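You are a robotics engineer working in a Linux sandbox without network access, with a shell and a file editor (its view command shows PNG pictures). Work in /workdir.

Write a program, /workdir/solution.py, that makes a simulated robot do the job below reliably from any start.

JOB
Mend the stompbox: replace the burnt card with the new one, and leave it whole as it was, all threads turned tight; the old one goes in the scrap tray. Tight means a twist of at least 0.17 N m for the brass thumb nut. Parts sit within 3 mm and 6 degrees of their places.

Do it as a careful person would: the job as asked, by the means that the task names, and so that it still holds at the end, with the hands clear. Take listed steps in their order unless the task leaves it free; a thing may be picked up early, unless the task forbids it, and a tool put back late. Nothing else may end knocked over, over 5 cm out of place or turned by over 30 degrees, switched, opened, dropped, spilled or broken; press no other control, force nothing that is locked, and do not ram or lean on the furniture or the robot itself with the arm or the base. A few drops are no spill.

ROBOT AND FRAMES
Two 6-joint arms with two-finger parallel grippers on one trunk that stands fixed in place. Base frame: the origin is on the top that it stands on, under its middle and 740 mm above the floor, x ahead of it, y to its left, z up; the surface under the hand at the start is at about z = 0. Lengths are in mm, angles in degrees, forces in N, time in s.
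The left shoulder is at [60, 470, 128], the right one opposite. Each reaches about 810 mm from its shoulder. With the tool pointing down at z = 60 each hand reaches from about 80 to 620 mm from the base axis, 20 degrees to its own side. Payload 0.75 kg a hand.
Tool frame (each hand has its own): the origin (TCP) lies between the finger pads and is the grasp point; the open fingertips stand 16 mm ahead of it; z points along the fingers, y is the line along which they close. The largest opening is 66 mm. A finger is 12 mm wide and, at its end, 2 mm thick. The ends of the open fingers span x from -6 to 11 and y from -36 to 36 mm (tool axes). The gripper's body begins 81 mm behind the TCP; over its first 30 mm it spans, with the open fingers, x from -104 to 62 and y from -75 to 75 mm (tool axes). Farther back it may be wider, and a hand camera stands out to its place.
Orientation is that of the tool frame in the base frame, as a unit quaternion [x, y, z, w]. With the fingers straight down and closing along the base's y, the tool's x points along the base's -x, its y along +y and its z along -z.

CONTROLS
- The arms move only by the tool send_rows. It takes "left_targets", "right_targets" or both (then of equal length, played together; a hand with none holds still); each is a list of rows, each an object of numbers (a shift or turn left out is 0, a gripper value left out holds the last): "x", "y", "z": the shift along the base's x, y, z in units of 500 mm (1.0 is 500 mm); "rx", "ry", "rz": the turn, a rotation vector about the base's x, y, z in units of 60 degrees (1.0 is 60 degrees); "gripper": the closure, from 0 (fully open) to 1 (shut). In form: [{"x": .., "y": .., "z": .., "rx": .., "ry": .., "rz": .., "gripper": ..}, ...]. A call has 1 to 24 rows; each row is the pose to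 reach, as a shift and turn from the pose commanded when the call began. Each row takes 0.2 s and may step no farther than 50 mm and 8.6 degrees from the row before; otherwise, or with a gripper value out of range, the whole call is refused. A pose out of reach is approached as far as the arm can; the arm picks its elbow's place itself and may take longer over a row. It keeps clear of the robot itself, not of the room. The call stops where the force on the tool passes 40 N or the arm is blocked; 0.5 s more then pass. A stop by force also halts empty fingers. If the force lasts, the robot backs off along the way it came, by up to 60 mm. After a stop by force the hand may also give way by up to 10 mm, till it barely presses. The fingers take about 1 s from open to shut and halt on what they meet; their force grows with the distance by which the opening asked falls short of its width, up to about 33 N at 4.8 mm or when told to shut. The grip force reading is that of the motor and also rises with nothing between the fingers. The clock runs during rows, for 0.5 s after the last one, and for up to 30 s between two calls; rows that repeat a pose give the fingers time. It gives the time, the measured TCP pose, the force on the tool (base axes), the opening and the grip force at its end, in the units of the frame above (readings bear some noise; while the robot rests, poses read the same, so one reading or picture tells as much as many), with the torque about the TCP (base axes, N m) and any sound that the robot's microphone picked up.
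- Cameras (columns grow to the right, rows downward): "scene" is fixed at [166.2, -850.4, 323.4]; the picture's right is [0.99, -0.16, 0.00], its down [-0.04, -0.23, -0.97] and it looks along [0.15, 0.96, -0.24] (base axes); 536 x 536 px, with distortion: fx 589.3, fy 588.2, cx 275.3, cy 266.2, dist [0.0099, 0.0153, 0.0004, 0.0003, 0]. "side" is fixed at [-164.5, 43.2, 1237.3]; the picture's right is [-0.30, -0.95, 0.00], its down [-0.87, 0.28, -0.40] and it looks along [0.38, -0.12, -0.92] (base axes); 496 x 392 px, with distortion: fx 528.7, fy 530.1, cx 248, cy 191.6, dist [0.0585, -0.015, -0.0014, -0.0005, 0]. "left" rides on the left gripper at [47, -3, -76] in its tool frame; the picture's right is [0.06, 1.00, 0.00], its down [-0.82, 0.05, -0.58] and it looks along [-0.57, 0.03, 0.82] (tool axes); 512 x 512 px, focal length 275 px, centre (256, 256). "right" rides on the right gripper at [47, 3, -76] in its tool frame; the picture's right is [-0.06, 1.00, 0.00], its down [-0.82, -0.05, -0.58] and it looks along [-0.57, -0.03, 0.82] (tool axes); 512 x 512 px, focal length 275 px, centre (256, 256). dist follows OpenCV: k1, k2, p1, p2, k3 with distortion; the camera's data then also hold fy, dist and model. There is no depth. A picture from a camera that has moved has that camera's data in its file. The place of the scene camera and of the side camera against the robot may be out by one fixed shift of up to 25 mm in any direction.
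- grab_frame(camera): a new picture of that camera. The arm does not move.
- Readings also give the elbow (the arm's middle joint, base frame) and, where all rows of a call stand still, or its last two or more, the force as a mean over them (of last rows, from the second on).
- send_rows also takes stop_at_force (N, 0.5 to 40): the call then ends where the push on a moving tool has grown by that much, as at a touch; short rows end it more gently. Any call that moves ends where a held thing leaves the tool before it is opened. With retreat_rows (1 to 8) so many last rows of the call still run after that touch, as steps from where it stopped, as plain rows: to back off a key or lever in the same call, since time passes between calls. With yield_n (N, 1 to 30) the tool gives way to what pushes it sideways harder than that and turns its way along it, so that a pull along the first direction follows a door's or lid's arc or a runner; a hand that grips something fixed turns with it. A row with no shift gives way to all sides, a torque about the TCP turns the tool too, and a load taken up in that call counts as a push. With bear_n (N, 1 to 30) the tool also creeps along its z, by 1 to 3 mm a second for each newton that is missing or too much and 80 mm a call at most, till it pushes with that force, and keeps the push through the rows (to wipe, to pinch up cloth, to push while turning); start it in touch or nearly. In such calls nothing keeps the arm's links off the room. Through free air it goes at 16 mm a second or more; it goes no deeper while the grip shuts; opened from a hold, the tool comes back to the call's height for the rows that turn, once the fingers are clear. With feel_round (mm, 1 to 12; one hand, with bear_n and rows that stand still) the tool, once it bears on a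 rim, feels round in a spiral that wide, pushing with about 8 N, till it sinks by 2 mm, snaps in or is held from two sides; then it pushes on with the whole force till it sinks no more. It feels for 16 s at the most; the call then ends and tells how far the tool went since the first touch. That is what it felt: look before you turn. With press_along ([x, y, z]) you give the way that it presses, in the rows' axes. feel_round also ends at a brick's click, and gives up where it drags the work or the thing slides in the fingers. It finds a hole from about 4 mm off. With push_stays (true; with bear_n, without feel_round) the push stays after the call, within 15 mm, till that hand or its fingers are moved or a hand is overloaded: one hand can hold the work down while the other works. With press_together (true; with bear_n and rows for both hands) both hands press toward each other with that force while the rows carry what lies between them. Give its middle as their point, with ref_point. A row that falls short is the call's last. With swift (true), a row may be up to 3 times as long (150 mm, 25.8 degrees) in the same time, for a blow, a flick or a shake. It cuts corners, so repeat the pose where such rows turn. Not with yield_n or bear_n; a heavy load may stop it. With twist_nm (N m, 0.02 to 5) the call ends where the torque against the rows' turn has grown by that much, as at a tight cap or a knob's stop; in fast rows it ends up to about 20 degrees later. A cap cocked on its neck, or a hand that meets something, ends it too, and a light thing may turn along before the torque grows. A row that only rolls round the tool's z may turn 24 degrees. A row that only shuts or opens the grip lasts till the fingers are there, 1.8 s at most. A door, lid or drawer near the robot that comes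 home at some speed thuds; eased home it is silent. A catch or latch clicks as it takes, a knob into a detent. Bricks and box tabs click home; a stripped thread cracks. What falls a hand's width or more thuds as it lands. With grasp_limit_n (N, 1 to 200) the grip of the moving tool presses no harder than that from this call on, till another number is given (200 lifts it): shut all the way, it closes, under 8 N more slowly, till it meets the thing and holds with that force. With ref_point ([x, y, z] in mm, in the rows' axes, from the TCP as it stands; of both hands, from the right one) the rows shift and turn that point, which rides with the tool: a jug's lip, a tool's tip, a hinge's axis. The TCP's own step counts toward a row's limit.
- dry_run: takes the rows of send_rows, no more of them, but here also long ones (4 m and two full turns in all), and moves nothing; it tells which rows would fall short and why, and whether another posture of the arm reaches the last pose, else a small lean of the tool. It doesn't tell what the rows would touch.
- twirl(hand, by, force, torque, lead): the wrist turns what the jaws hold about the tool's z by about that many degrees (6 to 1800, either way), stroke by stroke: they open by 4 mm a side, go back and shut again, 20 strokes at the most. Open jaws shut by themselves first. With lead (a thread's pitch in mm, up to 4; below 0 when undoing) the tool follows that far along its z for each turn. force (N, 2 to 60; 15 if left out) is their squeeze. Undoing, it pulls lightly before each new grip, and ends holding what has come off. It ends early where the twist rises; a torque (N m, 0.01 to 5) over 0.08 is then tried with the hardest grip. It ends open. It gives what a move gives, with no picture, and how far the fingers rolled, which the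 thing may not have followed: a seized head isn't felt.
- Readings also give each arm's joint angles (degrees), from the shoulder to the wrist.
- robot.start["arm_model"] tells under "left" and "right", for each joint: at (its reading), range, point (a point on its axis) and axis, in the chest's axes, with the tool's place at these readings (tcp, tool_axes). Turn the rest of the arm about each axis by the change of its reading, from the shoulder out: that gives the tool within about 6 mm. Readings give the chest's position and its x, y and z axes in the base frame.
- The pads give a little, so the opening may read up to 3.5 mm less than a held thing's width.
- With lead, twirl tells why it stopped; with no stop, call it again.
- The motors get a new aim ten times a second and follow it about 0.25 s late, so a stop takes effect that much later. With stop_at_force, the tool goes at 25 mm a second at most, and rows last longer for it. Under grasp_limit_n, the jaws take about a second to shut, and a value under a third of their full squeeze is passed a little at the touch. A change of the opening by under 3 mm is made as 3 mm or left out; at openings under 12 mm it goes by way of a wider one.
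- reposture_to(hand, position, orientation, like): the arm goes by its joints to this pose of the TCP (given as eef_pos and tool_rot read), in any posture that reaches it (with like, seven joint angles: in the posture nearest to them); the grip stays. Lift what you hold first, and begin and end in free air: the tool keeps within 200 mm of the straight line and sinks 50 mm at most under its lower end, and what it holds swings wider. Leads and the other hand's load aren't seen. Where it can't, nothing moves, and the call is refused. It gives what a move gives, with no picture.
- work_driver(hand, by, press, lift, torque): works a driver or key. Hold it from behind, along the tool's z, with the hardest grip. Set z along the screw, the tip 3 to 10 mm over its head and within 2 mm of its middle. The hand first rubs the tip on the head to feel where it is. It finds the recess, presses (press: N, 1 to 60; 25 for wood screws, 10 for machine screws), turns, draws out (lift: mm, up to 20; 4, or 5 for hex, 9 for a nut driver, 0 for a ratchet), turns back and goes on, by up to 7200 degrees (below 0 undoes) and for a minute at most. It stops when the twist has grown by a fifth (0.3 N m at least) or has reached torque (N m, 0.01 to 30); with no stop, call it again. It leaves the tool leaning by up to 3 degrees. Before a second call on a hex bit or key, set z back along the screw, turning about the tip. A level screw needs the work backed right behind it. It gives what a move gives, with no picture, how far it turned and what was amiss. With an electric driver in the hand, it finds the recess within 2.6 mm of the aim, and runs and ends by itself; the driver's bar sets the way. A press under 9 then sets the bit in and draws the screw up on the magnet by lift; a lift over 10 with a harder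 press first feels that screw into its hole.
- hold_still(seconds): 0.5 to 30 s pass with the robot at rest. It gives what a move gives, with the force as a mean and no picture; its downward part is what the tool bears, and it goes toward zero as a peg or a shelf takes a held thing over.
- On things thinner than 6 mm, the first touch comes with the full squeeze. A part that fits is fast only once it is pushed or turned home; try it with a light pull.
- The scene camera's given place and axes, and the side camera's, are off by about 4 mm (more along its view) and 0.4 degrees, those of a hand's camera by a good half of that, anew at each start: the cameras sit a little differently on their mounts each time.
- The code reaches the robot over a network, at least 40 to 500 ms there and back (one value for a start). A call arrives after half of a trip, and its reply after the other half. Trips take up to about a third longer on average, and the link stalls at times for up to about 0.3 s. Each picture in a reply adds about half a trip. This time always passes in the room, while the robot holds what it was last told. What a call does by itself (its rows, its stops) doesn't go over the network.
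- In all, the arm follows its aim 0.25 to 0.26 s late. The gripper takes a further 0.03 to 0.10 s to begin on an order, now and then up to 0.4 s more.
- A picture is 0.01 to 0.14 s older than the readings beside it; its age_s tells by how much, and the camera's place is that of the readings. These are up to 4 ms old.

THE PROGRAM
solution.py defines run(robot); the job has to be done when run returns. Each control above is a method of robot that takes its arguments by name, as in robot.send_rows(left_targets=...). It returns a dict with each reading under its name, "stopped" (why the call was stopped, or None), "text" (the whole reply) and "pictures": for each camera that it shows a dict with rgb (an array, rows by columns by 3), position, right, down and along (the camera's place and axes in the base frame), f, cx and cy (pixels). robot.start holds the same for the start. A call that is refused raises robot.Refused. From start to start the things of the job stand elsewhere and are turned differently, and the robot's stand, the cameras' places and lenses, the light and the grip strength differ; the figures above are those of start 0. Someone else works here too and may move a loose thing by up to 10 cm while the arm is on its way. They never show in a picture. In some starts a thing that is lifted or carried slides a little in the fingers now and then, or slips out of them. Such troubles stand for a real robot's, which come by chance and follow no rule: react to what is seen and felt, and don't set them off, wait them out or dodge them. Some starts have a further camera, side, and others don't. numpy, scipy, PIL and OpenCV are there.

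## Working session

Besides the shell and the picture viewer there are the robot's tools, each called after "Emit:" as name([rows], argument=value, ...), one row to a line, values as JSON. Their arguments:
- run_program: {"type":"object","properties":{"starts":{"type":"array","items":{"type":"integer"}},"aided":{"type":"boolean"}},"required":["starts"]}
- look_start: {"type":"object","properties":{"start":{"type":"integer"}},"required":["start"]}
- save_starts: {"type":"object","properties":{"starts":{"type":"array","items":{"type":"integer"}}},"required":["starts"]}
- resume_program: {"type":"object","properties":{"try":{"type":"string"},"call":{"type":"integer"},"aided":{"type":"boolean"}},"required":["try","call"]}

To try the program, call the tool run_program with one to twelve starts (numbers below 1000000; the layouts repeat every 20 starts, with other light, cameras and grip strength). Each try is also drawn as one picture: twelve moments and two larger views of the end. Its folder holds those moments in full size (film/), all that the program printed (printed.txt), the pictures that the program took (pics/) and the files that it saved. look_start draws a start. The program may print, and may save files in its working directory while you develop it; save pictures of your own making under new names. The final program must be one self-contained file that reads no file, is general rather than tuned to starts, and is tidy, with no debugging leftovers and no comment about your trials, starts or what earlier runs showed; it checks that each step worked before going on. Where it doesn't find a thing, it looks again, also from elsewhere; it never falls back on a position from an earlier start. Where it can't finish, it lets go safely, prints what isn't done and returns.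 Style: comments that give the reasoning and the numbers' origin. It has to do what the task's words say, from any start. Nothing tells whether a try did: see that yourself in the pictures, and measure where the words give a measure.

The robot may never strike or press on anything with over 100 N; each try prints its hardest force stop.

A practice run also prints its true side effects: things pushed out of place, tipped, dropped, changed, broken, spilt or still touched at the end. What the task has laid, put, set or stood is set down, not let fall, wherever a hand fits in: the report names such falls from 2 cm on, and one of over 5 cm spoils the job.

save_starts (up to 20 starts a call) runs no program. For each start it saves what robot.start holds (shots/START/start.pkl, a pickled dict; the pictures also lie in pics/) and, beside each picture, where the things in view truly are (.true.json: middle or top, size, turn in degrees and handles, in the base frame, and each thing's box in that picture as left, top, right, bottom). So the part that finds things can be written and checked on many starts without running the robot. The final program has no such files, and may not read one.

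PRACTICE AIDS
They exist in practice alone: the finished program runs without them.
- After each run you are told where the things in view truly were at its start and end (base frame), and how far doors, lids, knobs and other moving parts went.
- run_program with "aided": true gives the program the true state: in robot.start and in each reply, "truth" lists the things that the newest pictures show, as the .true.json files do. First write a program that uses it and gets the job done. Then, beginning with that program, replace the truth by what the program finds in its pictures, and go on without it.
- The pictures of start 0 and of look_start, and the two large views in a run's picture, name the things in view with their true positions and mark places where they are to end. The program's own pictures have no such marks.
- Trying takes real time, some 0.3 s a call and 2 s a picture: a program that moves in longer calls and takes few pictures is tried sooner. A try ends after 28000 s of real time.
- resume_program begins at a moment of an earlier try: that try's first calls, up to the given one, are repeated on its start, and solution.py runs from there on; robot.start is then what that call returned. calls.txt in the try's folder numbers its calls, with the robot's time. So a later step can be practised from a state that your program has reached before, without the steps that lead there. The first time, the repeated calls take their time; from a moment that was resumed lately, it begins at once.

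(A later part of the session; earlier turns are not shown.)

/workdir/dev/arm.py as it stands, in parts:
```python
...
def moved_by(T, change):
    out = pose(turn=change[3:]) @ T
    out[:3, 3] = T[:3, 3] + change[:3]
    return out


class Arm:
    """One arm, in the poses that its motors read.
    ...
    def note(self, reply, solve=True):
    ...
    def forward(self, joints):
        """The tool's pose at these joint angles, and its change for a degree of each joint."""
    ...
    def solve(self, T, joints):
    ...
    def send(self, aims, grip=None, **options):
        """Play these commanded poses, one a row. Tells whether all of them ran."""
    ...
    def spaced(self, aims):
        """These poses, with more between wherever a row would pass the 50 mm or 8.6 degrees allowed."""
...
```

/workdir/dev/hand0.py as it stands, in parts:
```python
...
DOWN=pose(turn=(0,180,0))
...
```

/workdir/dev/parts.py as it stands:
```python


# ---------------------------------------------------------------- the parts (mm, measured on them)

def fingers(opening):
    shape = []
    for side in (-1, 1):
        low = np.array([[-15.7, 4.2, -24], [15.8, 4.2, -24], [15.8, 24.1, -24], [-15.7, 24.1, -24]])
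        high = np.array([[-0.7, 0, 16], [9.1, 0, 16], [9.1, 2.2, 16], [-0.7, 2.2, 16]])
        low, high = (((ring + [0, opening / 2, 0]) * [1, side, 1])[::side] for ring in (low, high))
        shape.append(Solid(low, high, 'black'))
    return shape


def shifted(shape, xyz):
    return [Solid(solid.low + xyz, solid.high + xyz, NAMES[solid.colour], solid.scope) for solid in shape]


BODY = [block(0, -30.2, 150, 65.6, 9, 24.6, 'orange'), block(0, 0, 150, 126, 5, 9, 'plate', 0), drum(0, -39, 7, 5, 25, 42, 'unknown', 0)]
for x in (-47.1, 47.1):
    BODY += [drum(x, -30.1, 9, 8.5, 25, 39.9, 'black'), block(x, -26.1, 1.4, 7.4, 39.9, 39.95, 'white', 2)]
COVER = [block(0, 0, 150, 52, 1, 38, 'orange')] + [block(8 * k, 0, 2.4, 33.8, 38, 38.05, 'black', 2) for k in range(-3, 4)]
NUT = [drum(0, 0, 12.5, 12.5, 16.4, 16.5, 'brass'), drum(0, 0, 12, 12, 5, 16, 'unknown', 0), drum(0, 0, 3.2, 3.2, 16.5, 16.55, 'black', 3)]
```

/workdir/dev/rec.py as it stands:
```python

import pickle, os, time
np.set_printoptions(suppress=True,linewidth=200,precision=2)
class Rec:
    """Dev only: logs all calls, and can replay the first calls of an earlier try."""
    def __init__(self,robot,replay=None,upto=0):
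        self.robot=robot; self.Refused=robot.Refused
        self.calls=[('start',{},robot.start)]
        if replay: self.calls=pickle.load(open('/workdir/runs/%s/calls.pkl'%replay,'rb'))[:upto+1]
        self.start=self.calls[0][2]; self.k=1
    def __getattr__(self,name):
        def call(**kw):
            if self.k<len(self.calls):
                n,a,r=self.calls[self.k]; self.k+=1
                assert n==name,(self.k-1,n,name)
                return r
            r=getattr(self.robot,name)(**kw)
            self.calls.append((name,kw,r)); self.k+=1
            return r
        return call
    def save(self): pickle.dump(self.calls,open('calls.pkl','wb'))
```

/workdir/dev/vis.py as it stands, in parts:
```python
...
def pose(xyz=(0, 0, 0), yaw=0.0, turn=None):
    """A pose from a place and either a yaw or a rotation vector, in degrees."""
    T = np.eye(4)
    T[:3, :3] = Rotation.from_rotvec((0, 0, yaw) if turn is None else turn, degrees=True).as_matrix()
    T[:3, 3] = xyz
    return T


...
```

```bash
cd /workdir && cat runs/011_start9/log.txt | cut -c1-1500
```

```text
start 0.0 None [328.7 127.5 217.3] [ 1.03  0.92 -0.34] [51.85 16.08 70.61  0.1  94.62 51.47] f [0.0, -0.1, 0.4] {}
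{'stopped': None, 'text': 'left hand would fall short: row 3 (row 3: the arm is stretched; short by 866.0 mm and 0.0 degrees; no clear posture reaches the last pose from here)', 'left hand would fall short': 'row 3 (row 3: the arm is stretched; short by 866.0 mm and 0.0 degrees; no clear posture reaches the last pose from here)', 'pictures': {}}
{'stopped': None, 'text': 'every row is in reach', 'every row is in reach': '', 'pictures': {}}
repos [330, 130, 228] 1.0 None [327.9 128.7 217.5] [ 1.26  1.15 -0.34] [51.82 16.01 70.67  0.14 94.94 51.44] f [-2.6, 2.5, -2.8] {}
   cmd-read [-0.27 -1.06 -0.47 -0.12 -0.16  0.06] [ 2.1   1.3  10.5  -1.26 -1.15  0.34]
repos [330, 130, 228] 2.0 None [328.4 129.  217.6] [ 1.26  1.15 -0.23] [51.74 16.03 70.63  0.14 94.97 51.48] f [-1.6, 1.6, -2.6] {}
   cmd-read [-0.19 -1.08 -0.43 -0.12 -0.19  0.03] [ 1.6   1.   10.4  -1.26 -1.15  0.23]
repos [330, 130, 230] 2.8 None [327.8 129.9 217.7] [ 1.49  1.26 -0.23] [51.75 15.99 70.68  0.08 95.22 51.49] f [-4.6, 6.1, -5.6] {}
   cmd-read [-0.21 -1.   -0.92 -0.06 -0.03  0.02] [ 2.2   0.1  12.3  -1.49 -1.26  0.23]
repos [330, 200, 150] 4.2 None [328.8 198.6 140.6] [1.15 1.26 0.23] [45.23  7.42 97.54  0.12 76.67 45.38] f [6.7, -7.2, 1.2] {}
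   cmd-read [-0.23 -1.54  0.17 -0.09 -0.33 -0.43] [ 1.2   1.4   9.4  -1.15 -1.26 -0.23]
repos [330, 200, 150] 5.0 None [328.6 198.9 140.4] [1.15 1.26 0.23] [45.22  7.36 97.66  0.12 76.62 45.37] f [6.4, -7.2, 0.1] {}
   cmd-read [-0.22 -1.49  0.06 -0.09 -0.27 -0.42] [ 1.4   1.1   9.6  -1.15 -1.26 -0.23]
repos [400, 330, 100] 6.2 None [398.8 329.2  93.4] [0.46 1.26 0.34] [ 22.52   7.53 106.98   0.12  66.78  22.77] f [6.8, -3.2, 0.1] {}
   cmd-read [-0.15 -1.17  0.19 -0.07 -0.36 -0.47] [ 1.2   0.8   6.6  -0.46 -1.26 -0.34]
repos [200, 330, 100] 7.7 None [200.8 331.   98.2] [0.57 0.69 0.23] [ 44.55 -24.62 139.78   0.11  65.66  44.69] f [5.6, -3.0, 0.9] {}
   cmd-read [ 0.45 -0.83  0.22 -0.08 -0.29  0.25] [-0.8  -1.    1.8  -0.57 -0.69 -0.23]
orce: [0.8, 2.0, -0.2]
right_torque: [-0.08, 0.03, -0.02]
right_grip_width: 66.1
right_finger_force: 0.0
right_joint angles: [51.7, 14.7, 0.0, 72.5, 0.2, 93.9, 51.3]
right_elbow: [143.0, -365.0, 402.8]
chest position: [0.1, -0.0, 128.0]
chest axes: [[1.0, 0.0, 0.0], [0.0, 1.0, 0.0], [0.0, 0.0, 1.0]]
dz 8.7 None [198.1 333.3  99.6] [0.92 1.03 0.23] [ 44.63 -25.16 139.89   0.11  66.58  44.77] f [2.1, -0.3, -4.1] {}
   cmd-read [ 0.37 -0.78 -0.58 -0.08 -0.02  0.17] [ 1.9  -3.3   5.4  -0.92 -1.03 -0.23]
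dz 9.7 None [200.2 330.4  94.3] [0.23 0.34 0.23] [ 44.79 -24.58 140.58   0.12  64.35  44.93] f [0.3, -1.1, 2.9] {}
   cmd-read [ 0.2  -0.35  0.11 -0.09 -0.16  0.01] [-0.2  -0.4   0.7  -0.23 -0.34 -0.23]
dz 10.7 None [197.7 332.8  94.5] [0.8  0.92 0.23] [ 44.81 -24.74 140.66   0.12  65.23  44.95] f [1.1, -1.0, -3.8] {}
   cmd-read [ 0.19 -0.71 -0.65 -0.09  0.15 -0.01] [ 2.3  -2.8   5.5  -0.8  -0.92 -0.23]
dz 11.7 None [200.1 330.   50.3] [0.11 0.34 0.23] [ 44.81 -18.79 145.92   0.23  53.13  44.86] f [0.6, -1.0, 3.0] {}
   cmd-read [ 0.18 -0.21  0.24 -0.2  -0.36  0.08] [-0.1   0.   -0.3  -0.11 -0.34 -0.23]
dz 13.2 None [199.7 330.   29.7] [0.23 0.34 0.11] [ 44.98 -15.24 147.98   0.14  47.6   44.95] f [1.2, -0.2, 3.5] {}
   cmd-read [ 0.02 -0.3   0.19 -0.11 -0.3  -0.02] [ 0.3   0.    0.3  -0.23 -0.34 -0.11]
press 14.2 None [200.5 329.3  27.1] [0.11 0.34 0.23] [ 44.87 -14.6  148.08   0.26  46.78  44.88] f [0.3, -0.5, 3.5] {}
   cmd-read [ 0.12 -0.38  0.37 -0.22 -0.32  0.04] [-0.5   0.7  -0.1  -0.11 -0.34 -0.23]
press 15.2 None [200.3 329.3  23.7] [0.23 0.34 0.23] [ 45.   -13.92 148.36   0.15  45.91  45.07] f [1.6, -0.7, 3.0] {}
   cmd-read [ 0.   -0.48  0.36 -0.11 -0.29 -0.15] [-0.3   0.7   0.3  -0.23 -0.34 -0.23]
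press 16.2 None [200.1 329.5  20.5] [0.11 0.34 0.23] [ 44.91 -13.41 148.74   0.27  44.93  44.91] f [1.2, -0.3, 3.8] {}
   cmd-read [ 0.08 -0.4   0.24 -0.23 -0.16  0.01] [-0.1   0.5   0.5  -0.11 -0.34 -0.23]
press 17.2 None [200.  329.6  18.6] [0.11 0.34 0.23] [ 44.91 -13.06 148.92   0.27  44.4   44.91] f [1.9, -1.3, 3.7] {}
   cmd-read [ 0.08 -0.15  0.31 -0.23 -0.48  0.02] [ 0.    0.4  -0.6  -0.11 -0.34 -0.23]
press 18.3 None [200.  329.5  16.2] [0.11 0.34 0.23] [ 44.94 -12.56 149.11   0.27  43.71  44.92] f [-1.1, -0.7, 9.8] {}
   cmd-read [ 0.06 -0.04  0.37 -0.23 -0.66  0.  ] [ 0.    0.5  -1.2  -0.11 -0.34 -0.23]
press 19.3 None [200.  329.5  16. ] [0.11 0.34 0.23] [ 44.94 -12.52 149.13   0.27  43.66  44.92] f [-5.2, 3.9, 27.7] {}
   cmd-read [ 0.06  0.54  0.6  -0.23 -1.46  0.  ] [ 0.    0.5  -4.   -0.11 -0.34 -0.23]
press 20.5 stopped in row 2 (left hand): the force on the tool passed its limit at 41 N (the readings are from after the stop); the commanded pose is now the measured one [200.2 330.3  16.2] [0.23 0.34 0.23] [ 44.81 -12.59 149.14   0.15  43.79  44.88] f [-1.4, 2.4, 2.6] {'stops so far': '1, the hardest at 41 N', 'stopped in row 2 (left hand)': 'the force on the tool passed its limit at 41 N (the readings are from after the stop); the commanded pose is now the measured one'}
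   cmd-read [ 0.18  1.24  0.82 -0.11 -2.47  0.04] [-0.2  -0.3  -7.2  -0.23 -0.34 -0.23]
up 21.5 None [197.4 332.9  18.7] [0.69 1.03 0.34] [ 44.69 -13.28 149.12   0.37  45.32  44.72] f [-0.4, 1.0, -5.8] {'stops so far': '1, the hardest at 41 N'}
   cmd-read [ 0.31  0.67  0.37 -0.34 -2.26  0.2 ] [ 2.6  -2.9  -3.7  -0.69 -1.03 -0.34]
up 22.5 None [197.2 333.2  24.5] [0.8  1.15 0.34] [ 44.67 -14.37 148.58   0.36  47.11  44.71] f [-1.7, 0.6, -6.1] {'stops so far': '1, the hardest at 41 N'}
   cmd-read [ 0.33  0.56  0.4  -0.32 -2.34  0.21] [ 2.8  -3.2  -3.5  -0.8  -1.15 -0.34]
up 23.5 None [197.6 333.   30.1] [0.8  1.15 0.34] [ 44.63 -15.35 147.99   0.35  48.67  44.69] f [1.1, 1.1, -5.5] {'stops so far': '1, the hardest at 41 N'}
   cmd-read [ 0.37  0.37  0.46 -0.32 -2.21  0.24] [ 2.4  -3.   -3.1  -0.8  -1.15 -0.34]
up 24.5 None [197.9 332.6  36.6] [0.69 1.03 0.34] [ 44.65 -16.54 147.38   0.34  50.31  44.72] f [0.4, -0.1, -5.4] {'stops so far': '1, the hardest at 41 N'}
   cmd-read [ 0.35  0.45  0.51 -0.31 -2.18  0.2 ] [ 2.1  -2.6  -3.6  -0.69 -1.03 -0.34]
up 25.5 None [197.5 333.1  41.6] [0.8  1.15 0.23] [ 44.63 -17.42 146.9    0.33  51.84  44.6 ] f [-0.1, 0.9, -5.7] {'stops so far': '1, the hardest at 41 N'}
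   cmd-read [ 0.37  0.26  0.41 -0.3  -2.05  0.33] [ 2.5  -3.1  -2.6  -0.8  -1.15 -0.23]
up 26.6 None [197.9 332.6  47.6] [0.8  1.15 0.23] [ 44.65 -18.29 146.17   0.33  53.44  44.63] f [-0.1, 2.8, -5.6] {'stops so far': '1, the hardest at 41 N'}
   cmd-read [ 0.35  0.11  0.53 -0.29 -2.01  0.3 ] [ 2.1  -2.6  -2.6  -0.8  -1.15 -0.23]
up 27.6 None [197.8 332.9  53.8] [0.8  1.15 0.23] [ 44.61 -19.33 145.55   0.32  55.1   44.6 ] f [0.4, 2.3, -5.6] {'stops so far': '1, the hardest at 41 N'}
   cmd-read [ 0.39  0.18  0.51 -0.29 -2.06  0.33] [ 2.2  -2.9  -2.8  -0.8  -1.15 -0.23]
up 28.6 None [198.5 332.2  59.9] [0.8  1.15 0.23] [ 44.61 -20.04 144.7    0.31  56.66  44.62] f [0.2, 0.0, -5.6] {'stops so far': '1, the hardest at 41 N'}
   cmd-read [ 0.39 -0.04  0.7  -0.28 -2.03  0.31] [ 1.5  -2.2  -2.9  -0.8  -1.15 -0.23]
stop 32.0 None [202.5 327.6  24. ] [-0.23  0.11  0.23] [ 44.73 -13.77 148.14   0.38  45.49  44.65] f [0.4, -1.9, 3.3] {'stops so far': '1, the hardest at 41 N'}
   cmd-read [ 0.26 -6.31 -2.74 -0.35  9.13  0.28] [-2.5   2.4  33.    0.23 -0.11 -0.23]
0.0
right_joint angles: [51.6, 14.7, 0.0, 72.6, 0.2, 93.9, 51.3]
right_elbow: [143.0, -365.0, 402.8]
left joints allow a turn about the tool's z of: [220.0, -130.0]
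chest position: [0.1, -0.0, 128.0]
chest axes: [[1.0, 0.0, 0.0], [0.0, 1.0, 0.0], [0.0, 0.0, 1.0]]
stops so far: 1, the hardest at 41 N
still 33.0 None [202.4 327.7  23.7] [-0.23  0.11  0.23] [ 44.73 -13.74 148.19   0.38  45.41  44.65] f [0.7, -0.8, 3.2] {'stops so far': '1, the hardest at 41 N'}
   cmd-read [ 0.26 -6.34 -2.79 -0.35  9.21  0.28] [-2.4   2.3  33.3   0.23 -0.11 -0.23]
up30 34.0 None [197.1 333.   47.1] [0.8  1.15 0.34] [ 44.73 -18.38 146.37   0.33  53.33  44.82] f [-0.2, 1.2, -4.8] {'stops so far': '1, the hardest at 41 N'}
   cmd-read [ 0.27 -1.7  -0.97 -0.3   1.29  0.11] [ 2.9  -3.    9.9  -0.8  -1.15 -0.34]
```

```bash
cd /workdir && cat > tmp/t12.py <<'EOF'
import sys,pickle
sys.path[:0]=['/workdir/tmp','/workdir/dev']
exec(open('dev/vis.py').read()+open('dev/arm.py').read())
np.set_printoptions(suppress=True,linewidth=200,precision=2)
c=pickle.load(open('runs/011_start9/calls.pkl','rb'))
class Rb: start=c[0][2]
A=Arm(Rb,'left')
C=None
for i,(n,kw,r) in enumerate(c):
    if n=='reposture_to': C=pose(kw['position'])@pose(turn=(0,180,0))
    elif n=='send_rows':
        row=kw['left_targets'][-1]
        ch=np.array([row.get(k,0) for k in ('x','y','z','rx','ry','rz')])*([500]*3+[60]*3)
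        C=moved_by(C,ch)
    else: continue
    A.note(r)
    if r['stopped']: C=A.read.copy()
    T,J=A.forward(A.joints)
    F=np.array(r.get('left_mean force',r['left_ft_force']))
    tau=J[:3].T@F*180/np.pi/1000+J[3:].T@np.array(r['left_torque'])
    print(i,n[:5],'dq',A.solve(C,A.joints)-A.joints,'tau',tau,'lever',J[2]*180/np.pi, 'left_mean force' in r)
EOF
python3 tmp/t12.py
```

```text
3 repos dq [-0.27 -1.06 -0.47 -0.12 -0.16  0.06] tau [ 0.27  0.79  1.37  0.08  0.59 -0.05] lever [  -0.   -433.82 -293.76    0.44    5.71   -0.  ] False
4 repos dq [-0.19 -1.08 -0.43 -0.12 -0.19  0.03] tau [ 0.16  0.84  1.08  0.02  0.35 -0.04] lever [  -0.   -433.9  -293.75    0.43    5.71   -0.  ] False
5 repos dq [-0.21 -1.   -0.92 -0.06 -0.03  0.02] tau [-0.01  1.6   2.89 -0.1   1.35 -0.06] lever [  -0.   -432.82 -292.88    0.25    6.59   -0.  ] False
6 repos dq [-0.23 -1.54  0.17 -0.09 -0.33 -0.43] tau [ 0.04 -0.26 -3.    0.08 -1.89  0.08] lever [  -0.   -381.91 -284.07    0.36    5.73   -0.  ] False
7 repos dq [-0.22 -1.49  0.06 -0.09 -0.27 -0.42] tau [ 0.12  0.17 -2.61  0.11 -1.84  0.08] lever [  -0.   -381.56 -283.99    0.35    5.73   -0.  ] False
8 repos dq [-0.15 -1.17  0.19 -0.07 -0.36 -0.47] tau [ 0.05 -0.22 -2.38  0.09 -1.42  0.08] lever [  -0.   -366.8  -268.41    0.3     4.53   -0.  ] False
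9 repos dq [ 0.45 -0.83  0.22 -0.08 -0.29  0.25] tau [-0.26 -0.28 -2.16 -0.4  -1.14 -0.1 ] lever [  -0.   -197.78 -268.59    0.29    2.91   -0.  ] False
10 send_ dq [ 0.37 -0.78 -0.58 -0.08 -0.02  0.17] tau [-0.12  0.63  0.43 -0.31 -0.47 -0.13] lever [  -0.   -194.24 -267.85    0.28    4.6    -0.  ] False
11 send_ dq [ 0.2  -0.35  0.11 -0.09 -0.16  0.01] tau [ 0.14 -0.49 -0.99  0.06 -0.08 -0.03] lever [  -0.   -197.78 -268.41    0.3     1.21   -0.  ] False
12 send_ dq [ 0.19 -0.71 -0.65 -0.09  0.15 -0.01] tau [ 0.02  0.55  0.38 -0.05 -0.45 -0.03] lever [  -0.   -194.31 -265.75    0.3     4.04   -0.  ] False
13 send_ dq [ 0.18 -0.21  0.24 -0.2  -0.36  0.08] tau [ 0.06 -0.62 -1.08  0.04 -0.16  0.  ] lever [  -0.   -197.99 -238.21    0.49    0.93   -0.  ] False
14 send_ dq [ 0.02 -0.3   0.19 -0.11 -0.3  -0.02] tau [-0.11 -0.72 -1.1  -0.15 -0.12 -0.03] lever [  -0.   -197.71 -219.08    0.25    1.21   -0.  ] False
15 send_ dq [ 0.12 -0.38  0.37 -0.22 -0.32  0.04] tau [ 0.04 -0.65 -0.89 -0.   -0.01 -0.01] lever [  -0.   -198.77 -216.72    0.45    0.93   -0.  ] False
16 send_ dq [ 0.   -0.48  0.36 -0.11 -0.29 -0.15] tau [-0.12 -0.66 -1.2  -0.11 -0.22 -0.01] lever [  -0.   -198.63 -212.97    0.24    1.21   -0.  ] False
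17 send_ dq [ 0.08 -0.4   0.24 -0.23 -0.16  0.01] tau [-0.14 -0.76 -1.13 -0.11 -0.1   0.01] lever [  -0.   -198.34 -209.95    0.43    0.93   -0.  ] False
18 send_ dq [ 0.08 -0.15  0.31 -0.23 -0.48  0.02] tau [-0.09 -0.92 -1.65 -0.08 -0.39  0.01] lever [  -0.   -198.2  -207.95    0.43    0.93   -0.  ] False
19 send_ dq [ 0.06 -0.04  0.37 -0.23 -0.66  0.  ] tau [ 0.23 -1.71 -1.7   0.2   0.26  0.02] lever [  -0.   -198.27 -205.37    0.42    0.93   -0.  ] False
20 send_ dq [ 0.06  0.54  0.6  -0.23 -1.46  0.  ] tau [ 0.23 -4.18 -2.41  0.14  1.9  -0.05] lever [  -0.   -198.27 -205.15    0.42    0.93   -0.  ] False
21 send_ dq [ 0. -0.  0. -0. -0.  0.] tau [-0.09 -0.07  0.74 -0.17  0.69 -0.05] lever [  -0.   -197.85 -205.09    0.23    1.21   -0.  ] False
22 send_ dq [ 0.13 -0.51 -0.49 -0.22  0.18  0.17] tau [-0.06  1.13  1.5  -0.09  0.07 -0.02] lever [  -0.   -194.03 -204.94    0.62    4.04   -0.  ] False
23 send_ dq [ 0.15 -0.56 -0.48 -0.22  0.06  0.18] tau [0.12 1.24 1.84 0.06 0.19 0.03] lever [  -0.   -193.67 -210.43    0.64    4.61   -0.  ] False
24 send_ dq [ 0.19 -0.69 -0.46 -0.21  0.17  0.21] tau [-0.24  0.95  1.07 -0.32 -0.14 -0.06] lever [  -0.   -194.1  -216.04    0.65    4.61   -0.  ] False
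25 send_ dq [ 0.17 -0.55 -0.44 -0.21  0.17  0.19] tau [-0.    0.88  0.93 -0.07 -0.23 -0.04] lever [  -0.   -194.59 -222.89    0.67    4.04   -0.  ] False
26 send_ dq [ 0.19 -0.68 -0.57 -0.2   0.27  0.31] tau [-0.04  1.05  1.45 -0.17 -0.01 -0.07] lever [  -0.   -193.96 -226.93    0.68    4.61   -0.  ] False
27 send_ dq [ 0.16 -0.77 -0.47 -0.2   0.27  0.28] tau [-0.34  1.17  2.   -0.36  0.3  -0.03] lever [  -0.   -194.59 -232.16    0.69    4.61   -0.  ] False
28 send_ dq [ 0.21 -0.65 -0.52 -0.19  0.19  0.32] tau [-0.34  1.1   1.75 -0.36  0.15 -0.03] lever [  -0.   -194.31 -237.39    0.71    4.61   -0.  ] False
29 send_ dq [ 0.2  -0.81 -0.35 -0.19  0.19  0.31] tau [-0.01  0.98  1.2  -0.08 -0.15 -0.02] lever [  -0.   -195.3  -242.13    0.72    4.61   -0.  ] False
30 send_ dq [ 0.08 -0.01  0.49 -0.23  0.    0.24] tau [ 0.22 -0.76 -1.3   0.13 -0.25 -0.01] lever [  -0.   -201.38 -214.93    0.64   -0.48    0.  ] False
31 send_ dq [ 0.08 -0.04  0.44 -0.23  0.08  0.24] tau [ 0.06 -0.76 -1.11  0.06 -0.12  0.03] lever [  -0.   -201.24 -214.62    0.64   -0.48    0.  ] True
32 send_ dq [ 0.09 -0.67 -0.67 -0.2   0.38  0.09] tau [-0.09  0.9   1.38 -0.16  0.06 -0.05] lever [  -0.   -193.75 -231.82    0.7     4.61   -0.  ] False
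```

```bash
cd /workdir && cat > dev/e9.py <<'EOF'
def run(robot):
  robot=Rec(robot); D=[]
  try:
    for side,s in (('left',1),('right',-1)):
        L=Arm(robot,side)
        def rp(p):
            r=robot.reposture_to(hand=side,position=list(map(float,p)),orientation=[0,1,0,0],like=L.reply[side+'_joint angles']); L.note(r); L.aim=pose(p)@DOWN
        def rec(tag,dq=None):
            r=L.reply; T,J=L.forward(L.joints); F=np.array(r.get(side+'_mean force',r[side+'_ft_force']))
            tau=J[:3].T@F*180/np.pi/1000+J[3:].T@np.array(r[side+'_torque'])
            D.append(dict(side=side,tag=tag,q=L.joints.copy(),cmd=L.solve(L.aim,L.joints),tau=tau,J=J,F=F,p=L.read[:3,3].copy(),stopped=r['stopped']))
        rp((200,330*s,200))
        for p in ((160,250),(470,340),(440,110),(450,60)):
            for z in (150,70):
                if p==(450,60) and z==150: continue
                rp((p[0],p[1]*s,z)); q=L.solve(L.aim,L.joints)
                for sg in (1,-1,1,-1):
                    T=L.forward(q+sg*np.array([1.5,1.5,1.5,1.5,1.5,1.5]))[0]
                    L.send(L.spaced([T,T,T])); rec(('edge',sg))
            rp((p[0],p[1]*s,45)); L.send([L.aim],0)
            for k in range(20):
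                L.send([pose((0,0,-2.5))@L.aim]*2); rec(('down',k))
                if k>1 and D[-2]['p'][2]-D[-1]['p'][2]<0.5 and D[-1]['p'][2]<30: break
            q=L.solve(L.aim,L.joints); J=L.forward(L.joints)[1]
            for F in (0,5,10,15,20,25,20,10,0):
                dq=np.degrees((J[2]*180/np.pi/1000)*(-F)/np.array([43,265,227,10,117,10]))
                T=L.forward(q+dq)[0]; ok=L.send(L.spaced([T,T,T])); rec(('press',F))
                if not ok: break
            L.send(L.spaced([pose((0,0,30))@L.aim]*2)); rp((p[0],p[1]*s,130 if p!=(450,60) else 80))
        rp((400,200*s,130)); rp((200,330*s,200))
  finally:
    pickle.dump(D,open('D.pkl','wb'))
EOF
cat dev/vis.py dev/arm.py dev/parts.py dev/hand0.py dev/rec.py dev/e9.py > solution.py
```

```text
(no output)
```

Emit:
run_program(starts=[9,29], aided=true)

```text
start 9: the program ran to its end; ended at 309 s after 265 calls; force stops 1, the hardest at 44 N; side effects: none; picture: runs/012_start9/film.png
truly, at the start (base frame, mm): stompbox middle [239.0, 29.0, 29.0], turned -125.0 degrees; stompbox cover middle [266.0, 10.0, 28.0], turned -125.0 degrees; new card middle [360.0, 213.0, 22.0], turned -87.0 degrees; brass thumb nut middle [299.0, 55.0, 55.0], turned -125.0 degrees; brass thumb nut middle [234.0, -36.0, 55.0], turned -125.0 degrees; scrap tray top [360.0, -227.0, 4.0], turned -89.0 degrees; spares board middle [348.0, 212.0, 8.0], turned -87.0 degrees; scrap tray middle [360.0, -227.0, 13.0], turned -89.0 degrees; stompbox leaflet middle [649.0, -9.0, 133.0], turned -93.0 degrees; red synth plug middle [320.0, 455.0, 7.0], turned -90.0 degrees; blue synth plug middle [320.0, -456.0, 7.0], turned -90.0 degrees; red synth plug middle [320.0, 480.0, 7.0], turned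 -90.0 degrees; blue synth plug middle [320.0, -481.0, 7.0], turned -90.0 degrees; red synth lead middle [436.0, 468.0, 2.0]; blue synth lead middle [436.0, -468.0, 2.0]; yellow synth plug middle [320.0, 502.0, 7.0], turned -90.0 degrees
truly, at the end (base frame, mm): stompbox middle [239.0, 29.0, 29.0], turned -125.0 degrees; stompbox cover middle [266.0, 10.0, 28.0], turned -125.0 degrees; new card middle [360.0, 213.0, 22.0], turned -87.0 degrees; brass thumb nut middle [299.0, 55.0, 55.0], turned -125.0 degrees; brass thumb nut middle [234.0, -36.0, 55.0], turned -125.0 degrees; scrap tray top [360.0, -227.0, 4.0], turned -89.0 degrees; red synth plug middle [320.0, 455.0, 7.0], turned -90.0 degrees; red synth plug middle [320.0, 480.0, 7.0], turned -90.0 degrees; blue synth plug middle [320.0, -456.0, 7.0], turned -90.0 degrees; spares board middle [348.0, 212.0, 8.0], turned -87.0 degrees; scrap tray middle [360.0, -227.0, 13.0], turned -89.0 degrees; yellow synth plug middle [320.0, 502.0, 7.0], turned -90.0 degrees; blue synth plug middle [320.0, -481.0, 7.0], turned -90.0 degrees; green synth plug middle [320.0, -502.0, 7.0], turned -90.0 degrees; yellow synth plug middle [320.0, 526.0, 7.0], turned -90.0 degrees; purple synth plug middle [320.0, 548.0, 7.0], turned -90.0 degrees

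start 29: the program ran to its end; ended at 376 s after 266 calls; force stops 1, the hardest at 46 N; side effects: none; picture: runs/012_start29/film.png
truly, at the start (base frame, mm): stompbox middle [239.0, 29.0, 29.0], turned -125.0 degrees; stompbox cover middle [266.0, 10.0, 28.0], turned -125.0 degrees; new card middle [360.0, 213.0, 22.0], turned -87.0 degrees; brass thumb nut middle [299.0, 55.0, 55.0], turned -125.0 degrees; brass thumb nut middle [234.0, -36.0, 55.0], turned -125.0 degrees; scrap tray top [360.0, -227.0, 4.0], turned -89.0 degrees; spares board middle [348.0, 212.0, 8.0], turned -87.0 degrees; scrap tray middle [360.0, -227.0, 13.0], turned -89.0 degrees; red synth plug middle [320.0, 455.0, 7.0], turned -90.0 degrees; red synth plug middle [320.0, 480.0, 7.0], turned -90.0 degrees; red synth lead middle [436.0, 468.0, 2.0]; yellow synth plug middle [320.0, 502.0, 7.0], turned -90.0 degrees; yellow synth lead middle [436.0, 514.0, 2.0]; yellow synth plug middle [320.0, 526.0, 7.0], turned -90.0 degrees; stompbox leaflet middle [649.0, -9.0, 133.0], turned -93.0 degrees; purple synth plug middle [320.0, 548.0, 7.0], turned -90.0 degrees
truly, at the end (base frame, mm): stompbox middle [239.0, 29.0, 29.0], turned -125.0 degrees; stompbox cover middle [266.0, 10.0, 28.0], turned -125.0 degrees; new card middle [360.0, 213.0, 22.0], turned -87.0 degrees; brass thumb nut middle [299.0, 55.0, 55.0], turned -125.0 degrees; brass thumb nut middle [234.0, -36.0, 55.0], turned -125.0 degrees; scrap tray top [360.0, -227.0, 4.0], turned -89.0 degrees; red synth plug middle [320.0, 455.0, 7.0], turned -90.0 degrees; red synth plug middle [320.0, 480.0, 7.0], turned -90.0 degrees; blue synth plug middle [320.0, -456.0, 7.0], turned -90.0 degrees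; spares board middle [348.0, 212.0, 8.0], turned -87.0 degrees; scrap tray middle [360.0, -227.0, 13.0], turned -89.0 degrees; yellow synth plug middle [320.0, 502.0, 7.0], turned -90.0 degrees; blue synth plug middle [320.0, -481.0, 7.0], turned -90.0 degrees; green synth plug middle [320.0, -502.0, 7.0], turned -90.0 degrees; yellow synth plug middle [320.0, 526.0, 7.0], turned -90.0 degrees; purple synth plug middle [320.0, 548.0, 7.0], turned -90.0 degrees
```

```bash
cd /workdir && cat > tmp/t13.py <<'EOF'
import pickle,numpy as np,sys
np.set_printoptions(suppress=True,linewidth=200,precision=2)
for run in sys.argv[1:]:
    D=pickle.load(open(f'runs/{run}/D.pkl','rb'))
    E=[d for d in D if d['tag'][0]=='edge']
    for i in range(0,len(E),4):
        e=np.array([d['cmd']-d['q'] for d in E[i:i+4]]); t=np.array([d['tau'] for d in E[i:i+4]])
        print(E[i]['side'][0],(E[i]['J'][2,1:3]*57.3).round(),'mid',e[1:].T@[.25,.5,.25],'half',e[1:].T@[-.25,.5,-.25],'tauhalf',t[1:].T@[-.25,.5,-.25])
    if run==sys.argv[1]:
      for d in D:
        if d['tag'][0]=='press' and d['side']=='left': print(d['tag'],d['p'],'F',d['F'],'dq',d['cmd']-d['q'],'tau',d['tau'],d['stopped'])
EOF
python3 tmp/t13.py 012_start9 012_start29
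```

```text
l [-230. -269.] mid [-0.04 -0.4  -0.6   0.    0.07 -0.  ] half [ 0.15  0.41  0.44  0.19  0.19 -0.09] tauhalf [-0.15 -0.88 -1.37 -0.24 -0.22 -0.08]
l [-226. -227.] mid [ 0.04 -0.58 -0.31 -0.01 -0.22 -0.04] half [0.37 0.34 0.59 0.01 0.03 0.25] tauhalf [-0.15 -0.99 -1.29 -0.28 -0.27 -0.12]
l [-419. -275.] mid [-0.07 -0.87 -0.81  0.09  0.15 -0.11] half [0.11 0.69 0.43 0.14 0.24 0.17] tauhalf [-0.04 -1.51 -1.29 -0.11 -0.24 -0.1 ]
l [-414. -250.] mid [ 0.1  -0.96 -0.5  -0.08  0.08  0.05] half [0.18 0.65 0.46 0.11 0.15 0.27] tauhalf [-0.06 -1.52 -1.12 -0.16 -0.16 -0.11]
l [-514. -283.] mid [-0.04 -1.12 -0.75  0.08  0.1   0.05] half [0.05 0.8  0.38 0.23 0.14 0.38] tauhalf [-0.05 -1.93 -1.42 -0.11 -0.35 -0.08]
l [-509. -272.] mid [ 0.05 -1.08 -0.82 -0.01  0.24  0.03] half [0.02 0.88 0.14 0.2  0.26 0.22] tauhalf [-0.08 -1.89 -1.09 -0.15 -0.01 -0.11]
l [-551. -280.] mid [ 0.   -1.5  -0.54  0.02 -0.05  0.06] half [0.03 0.82 0.44 0.02 0.13 0.28] tauhalf [-0.05 -2.08 -1.28 -0.11 -0.24 -0.05]
r [-229. -269.] mid [-0.06 -0.45 -0.61  0.01 -0.01 -0.02] half [0.29 0.4  0.38 0.14 0.23 0.29] tauhalf [-0.21 -0.83 -1.18 -0.34 -0.15 -0.11]
r [-224. -226.] mid [-0.21 -0.35 -0.59  0.07 -0.14 -0.13] half [0.23 0.35 0.46 0.21 0.1  0.14] tauhalf [-0.17 -0.91 -1.17 -0.32 -0.14 -0.12]
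r [-418. -274.] mid [-0.02 -1.14 -0.47 -0.01 -0.12  0.07] half [0.24 0.59 0.38 0.17 0.03 0.17] tauhalf [-0.21 -1.32 -0.81 -0.2   0.03 -0.1 ]
r [-413. -248.] mid [-0.05 -1.09 -0.61  0.09  0.08  0.08] half [ 0.18  0.59  0.52  0.16 -0.05  0.11] tauhalf [-0.08 -1.55 -1.05 -0.16 -0.11 -0.08]
r [-513. -283.] mid [-0.06 -1.43 -0.17  0.05 -0.31  0.06] half [ 0.08  0.66  0.44  0.17 -0.04  0.15] tauhalf [-0.08 -1.55 -0.8  -0.11  0.05 -0.07]
r [-508. -272.] mid [ 0.1  -1.18 -0.58 -0.   -0.17  0.11] half [0.14 0.86 0.21 0.2  0.17 0.19] tauhalf [-0.17 -1.74 -1.13 -0.17 -0.11 -0.09]
r [-552. -280.] mid [-0.09 -1.41 -0.6   0.02 -0.03 -0.28] half [0.08 0.72 0.27 0.06 0.1  0.23] tauhalf [-0.19 -1.6  -0.76 -0.13  0.11 -0.05]
('press', 0) [160.4 250.5  17.3] F [ 0.67  1.76 16.19] dq [ 0.23  0.27  0.32 -0.16 -0.89  0.34] tau [-0.24 -3.45 -2.51 -0.15  0.59 -0.08] None
('press', 5) [160.4 250.6  17.3] F [-1.11  2.51 20.41] dq [ 0.23  0.7   0.39 -0.16 -0.61  0.34] tau [ 0.05 -4.56 -3.07 -0.    0.61 -0.06] None
('press', 10) [160.3 250.6  17.2] F [-1.    2.1  23.71] dq [ 0.08  0.92  0.67  0.05 -0.65  0.04] tau [ 0.16 -5.14 -3.67  0.01  0.78 -0.15] None
('press', 15) [160.3 250.5  17.2] F [-0.25  2.35 28.75] dq [-0.01  1.19  0.92  0.2  -0.6  -0.17] tau [-0.02 -6.38 -4.77 -0.09  0.76 -0.16] None
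('press', 20) [160.2 250.5  17.1] F [ 0.13  0.9  33.93] dq [-0.03  1.44  1.17  0.19 -0.58 -0.19] tau [-0.01 -7.71 -6.39 -0.02  0.54 -0.11] None
('press', 25) [160.2 250.5  17.1] F [-0.99  0.93 39.34] dq [-0.03  1.7   1.43  0.18 -0.58 -0.19] tau [ 0.24 -8.88 -7.23  0.07  0.72 -0.12] None
('press', 20) [160.2 250.5  17.1] F [-0.24  1.2  36.43] dq [-0.03  1.44  1.17  0.19 -0.58 -0.19] tau [ 0.06 -8.29 -6.75 -0.02  0.6  -0.13] None
('press', 10) [160.3 250.6  17.2] F [-0.45  1.17 26.36] dq [ 0.12  0.98  0.6  -0.01 -0.54  0.12] tau [-0.01 -5.85 -4.63  0.    0.61 -0.01] None
('press', 0) [160.4 250.6  17.3] F [-0.63  3.92 17.62] dq [ 0.15  0.47  0.09 -0.   -0.56  0.15] tau [-0.17 -3.71 -1.98 -0.13  0.88 -0.08] None
('press', 0) [469.5 341.5  16. ] F [ 2.48 -0.58 12.44] dq [ 0.23  0.01  0.22 -0.16 -0.66  0.43] tau [-0.02 -5.35 -3.77 -0.09 -0.22 -0.06] None
('press', 5) [469.4 341.4  15.9] F [ 0.03  0.33 15.52] dq [ 0.1   0.49  0.47  0.12 -0.58  0.14] tau [-0.05 -6.47 -3.7  -0.14  0.21 -0.09] None
('press', 10) [469.4 341.3  15.7] F [ 2.08 -0.58 20.82] dq [ 0.07  0.99  0.68  0.15 -0.41  0.09] tau [ 0.08 -8.93 -5.77 -0.1  -0.16 -0.11] None
('press', 15) [469.4 341.3  15.6] F [ 2.43 -0.65 25.47] dq [ 0.07  1.45  1.    0.13 -0.4   0.09] tau [  0.03 -10.97  -7.07  -0.14  -0.23  -0.08] None
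('press', 20) [469.3 341.1  15.6] F [ 2.5  -0.92 29.63] dq [-0.01  2.1   1.    0.24  0.06 -0.05] tau [  0.09 -13.07  -8.5   -0.14  -0.6   -0.04] None
('press', 25) [469.3 341.   15.5] F [-0.17 -0.02 30.93] dq [-0.07  2.53  1.35  0.36  0.02 -0.19] tau [  0.1  -13.23  -7.72  -0.3    0.06  -0.07] None
('press', 20) [469.3 341.1  15.6] F [-0.35 -0.01 28.73] dq [-0.06  2.08  1.03  0.37  0.01 -0.18] tau [  0.12 -12.31  -7.15  -0.19   0.04  -0.07] None
('press', 10) [469.3 341.1  15.8] F [ 1.34 -0.62 19.6 ] dq [-0.01  1.19  0.37  0.27  0.03 -0.05] tau [ 0.13 -8.39 -5.3  -0.15 -0.12 -0.05] None
('press', 0) [469.6 341.3  15.9] F [-4.42  1.48 10.02] dq [ 0.1   0.19 -0.13  0.13 -0.1   0.14] tau [-0.01 -3.86 -0.92 -0.02  0.85 -0.03] None
('press', 0) [439.4 112.   17.8] F [ 0.41 -0.45  8.83] dq [ 0.08 -0.08 -0.3   0.1  -0.02  0.39] tau [ 0.09 -4.43 -2.43 -0.02  0.13 -0.07] None
('press', 5) [439.3 111.9  17.7] F [-3.12  3.3  10.14] dq [ 0.06  0.48  0.04  0.1  -0.01  0.03] tau [-0.16 -4.77 -1.47 -0.01  0.94  0.03] None
('press', 10) [439.4 111.9  17.6] F [ 1.63 -1.26 17.23] dq [ 0.1   0.96  0.53  0.01 -0.15  0.1 ] tau [-0.04 -8.84 -5.09 -0.14 -0.01 -0.07] None
('press', 15) [439.4 111.8  17.4] F [ 4.21 -3.85 21.61] dq [ 0.12  1.55  0.79 -0.07 -0.01  0.15] tau [  0.01 -11.5   -7.39  -0.09  -0.71  -0.06] None
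('press', 20) [439.  111.6  17.6] F [ 4.42 -4.01 26.95] dq [ 0.08  2.16  1.1  -0.07 -0.01  0.1 ] tau [  0.02 -14.26  -8.92  -0.03  -0.71  -0.08] None
('press', 25) [438.9 111.6  17.5] F [ 3.62 -3.62 31.  ] dq [ 0.01  2.74  1.42  0.1   0.02 -0.02] tau [  0.15 -16.3   -9.83   0.03  -0.55  -0.08] None
('press', 20) [438.9 111.6  17.6] F [-3.49  3.42 24.79] dq [ 0.04  2.12  1.18  0.01 -0.13  0.15] tau [  0.06 -12.    -5.12  -0.07   1.4   -0.1 ] None
('press', 10) [438.9 111.8  17.8] F [-3.11  2.42 16.43] dq [ 0.06  1.04  0.43  0.01 -0.12  0.05] tau [ 0.23 -8.09 -3.41 -0.05  0.85 -0.03] None
('press', 0) [439.  111.9  18.1] F [-1.08  1.29  9.39] dq [ 0.04 -0.13 -0.15  0.1  -0.29  0.01] tau [-0.06 -4.71 -2.13 -0.07  0.36 -0.04] None
('press', 0) [448.4  62.2  18.3] F [-3.33  4.14  6.67] dq [ 0.04 -0.09 -0.64 -0.01  0.09  0.27] tau [-0.19 -3.2  -0.64 -0.08  1.04 -0.06] None
('press', 5) [448.4  62.1  18.3] F [-0.28 -0.22 10.78] dq [ 0.03  0.5  -0.23 -0.02  0.06  0.27] tau [ 0.18 -6.15 -3.23  0.08 -0.05  0.02] None
('press', 10) [448.4  62.   18.1] F [ 0.48 -0.25 15.19] dq [-0.    1.16  0.    0.06  0.22  0.22] tau [-0.05 -8.58 -4.56 -0.   -0.05 -0.05] None
('press', 15) [448.4  61.9  18. ] F [ 4.73 -4.84 20.68] dq [-0.01  1.74  0.41  0.06  0.21  0.21] tau [ -0.07 -12.04  -7.43  -0.14  -0.96   0.02] None
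('press', 20) [448.4  61.8  17.9] F [ 6.27 -6.93 25.26] dq [-0.02  2.32  0.81  0.06  0.2   0.2 ] tau [  0.14 -14.86  -9.38  -0.05  -1.42  -0.01] None
('press', 25) [448.5  61.4  17.7] F [ 0.65 -0.81 28.09] dq [-0.04  2.81  1.36  0.05  0.12  0.18] tau [  0.07 -15.87  -8.42   0.02  -0.07  -0.02] None
('press', 20) [448.5  61.5  17.8] F [-6.6   6.01 23.38] dq [-0.03  2.23  0.96  0.06  0.13  0.19] tau [  0.34 -12.12  -4.53   0.02   1.89   0.02] None
('press', 10) [448.5  61.6  18. ] F [ 1.76 -2.17 16.01] dq [-0.02  1.04  0.2   0.06  0.14  0.2 ] tau [ 0.11 -9.15 -5.22  0.07 -0.35  0.01] None
('press', 0) [448.6  62.   18.4] F [-5.93  6.61  5.16] dq [-0.02 -0.17 -0.47  0.15 -0.01  0.19] tau [-0.14 -2.01  0.66 -0.12  1.71 -0.01] None
l [-229. -269.] mid [-0.04 -0.37 -0.61  0.01  0.1  -0.06] half [0.27 0.31 0.48 0.08 0.14 0.12] tauhalf [-0.25 -0.94 -1.33 -0.26 -0.23 -0.06]
l [-224. -226.] mid [-0.16 -0.65 -0.5   0.1   0.13 -0.39] half [ 0.05  0.2   0.67  0.27  0.04 -0.24] tauhalf [-0.19 -1.03 -1.35 -0.28 -0.26 -0.09]
l [-418. -273.] mid [-0.09 -1.05 -0.47 -0.05 -0.05 -0.05] half [0.1  0.59 0.55 0.13 0.2  0.22] tauhalf [-0.1  -1.66 -1.39 -0.16 -0.24 -0.09]
l [-413. -249.] mid [-0.21 -0.95 -0.46 -0.   -0.21 -0.38] half [0.2  0.66 0.53 0.08 0.16 0.27] tauhalf [-0.03 -1.63 -1.33 -0.19 -0.27 -0.14]
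l [-513. -283.] mid [-0.03 -1.4  -0.32 -0.03  0.05 -0.03] half [0.08 0.91 0.13 0.08 0.26 0.16] tauhalf [-0.09 -1.7  -0.96 -0.08 -0.02 -0.07]
l [-508. -272.] mid [-0.12 -1.12 -0.75  0.03  0.1  -0.09] half [ 0.08  0.81  0.41 -0.02  0.18  0.26] tauhalf [ 0.01 -1.97 -1.27 -0.1  -0.2  -0.08]
l [-552. -281.] mid [ 0.01 -1.33 -0.22 -0.11 -0.26  0.02] half [-0.01  1.04 -0.29  0.13  0.36  0.28] tauhalf [-0.09 -1.99 -1.45 -0.1  -0.4  -0.07]
r [-229. -269.] mid [ 0.09 -0.4  -0.42 -0.07 -0.22  0.2 ] half [0.34 0.26 0.48 0.18 0.1  0.27] tauhalf [-0.19 -0.86 -1.2  -0.28 -0.19 -0.08]
r [-226. -226.] mid [-0.24 -0.15 -0.58  0.2  -0.2  -0.29] half [0.38 0.49 0.32 0.11 0.23 0.29] tauhalf [-0.24 -0.88 -1.09 -0.31 -0.17 -0.07]
r [-417. -273.] mid [ 0.06 -0.96 -0.79  0.01  0.22  0.13] half [0.3  0.57 0.28 0.14 0.18 0.27] tauhalf [-0.24 -1.43 -1.17 -0.23 -0.14 -0.11]
r [-414. -249.] mid [-0.16 -1.03 -0.5   0.02 -0.06 -0.08] half [0.25 0.68 0.33 0.05 0.2  0.42] tauhalf [-0.11 -1.55 -1.16 -0.19 -0.15 -0.12]
r [-513. -283.] mid [-0.05 -1.35 -0.27  0.18 -0.32  0.04] half [0.13 0.82 0.31 0.12 0.21 0.11] tauhalf [-0.15 -1.82 -1.11 -0.13 -0.1  -0.06]
r [-508. -272.] mid [-0.07 -1.43 -0.14  0.14 -0.34 -0.1 ] half [0.12 0.74 0.57 0.21 0.08 0.17] tauhalf [-0.05 -1.75 -1.01 -0.14 -0.04 -0.1 ]
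r [-552. -280.] mid [-0.17 -1.38 -0.33  0.06 -0.21 -0.08] half [ 0.01  0.98 -0.05  0.18  0.03  0.21] tauhalf [-0.06 -1.52 -0.47 -0.12  0.36 -0.08]
```

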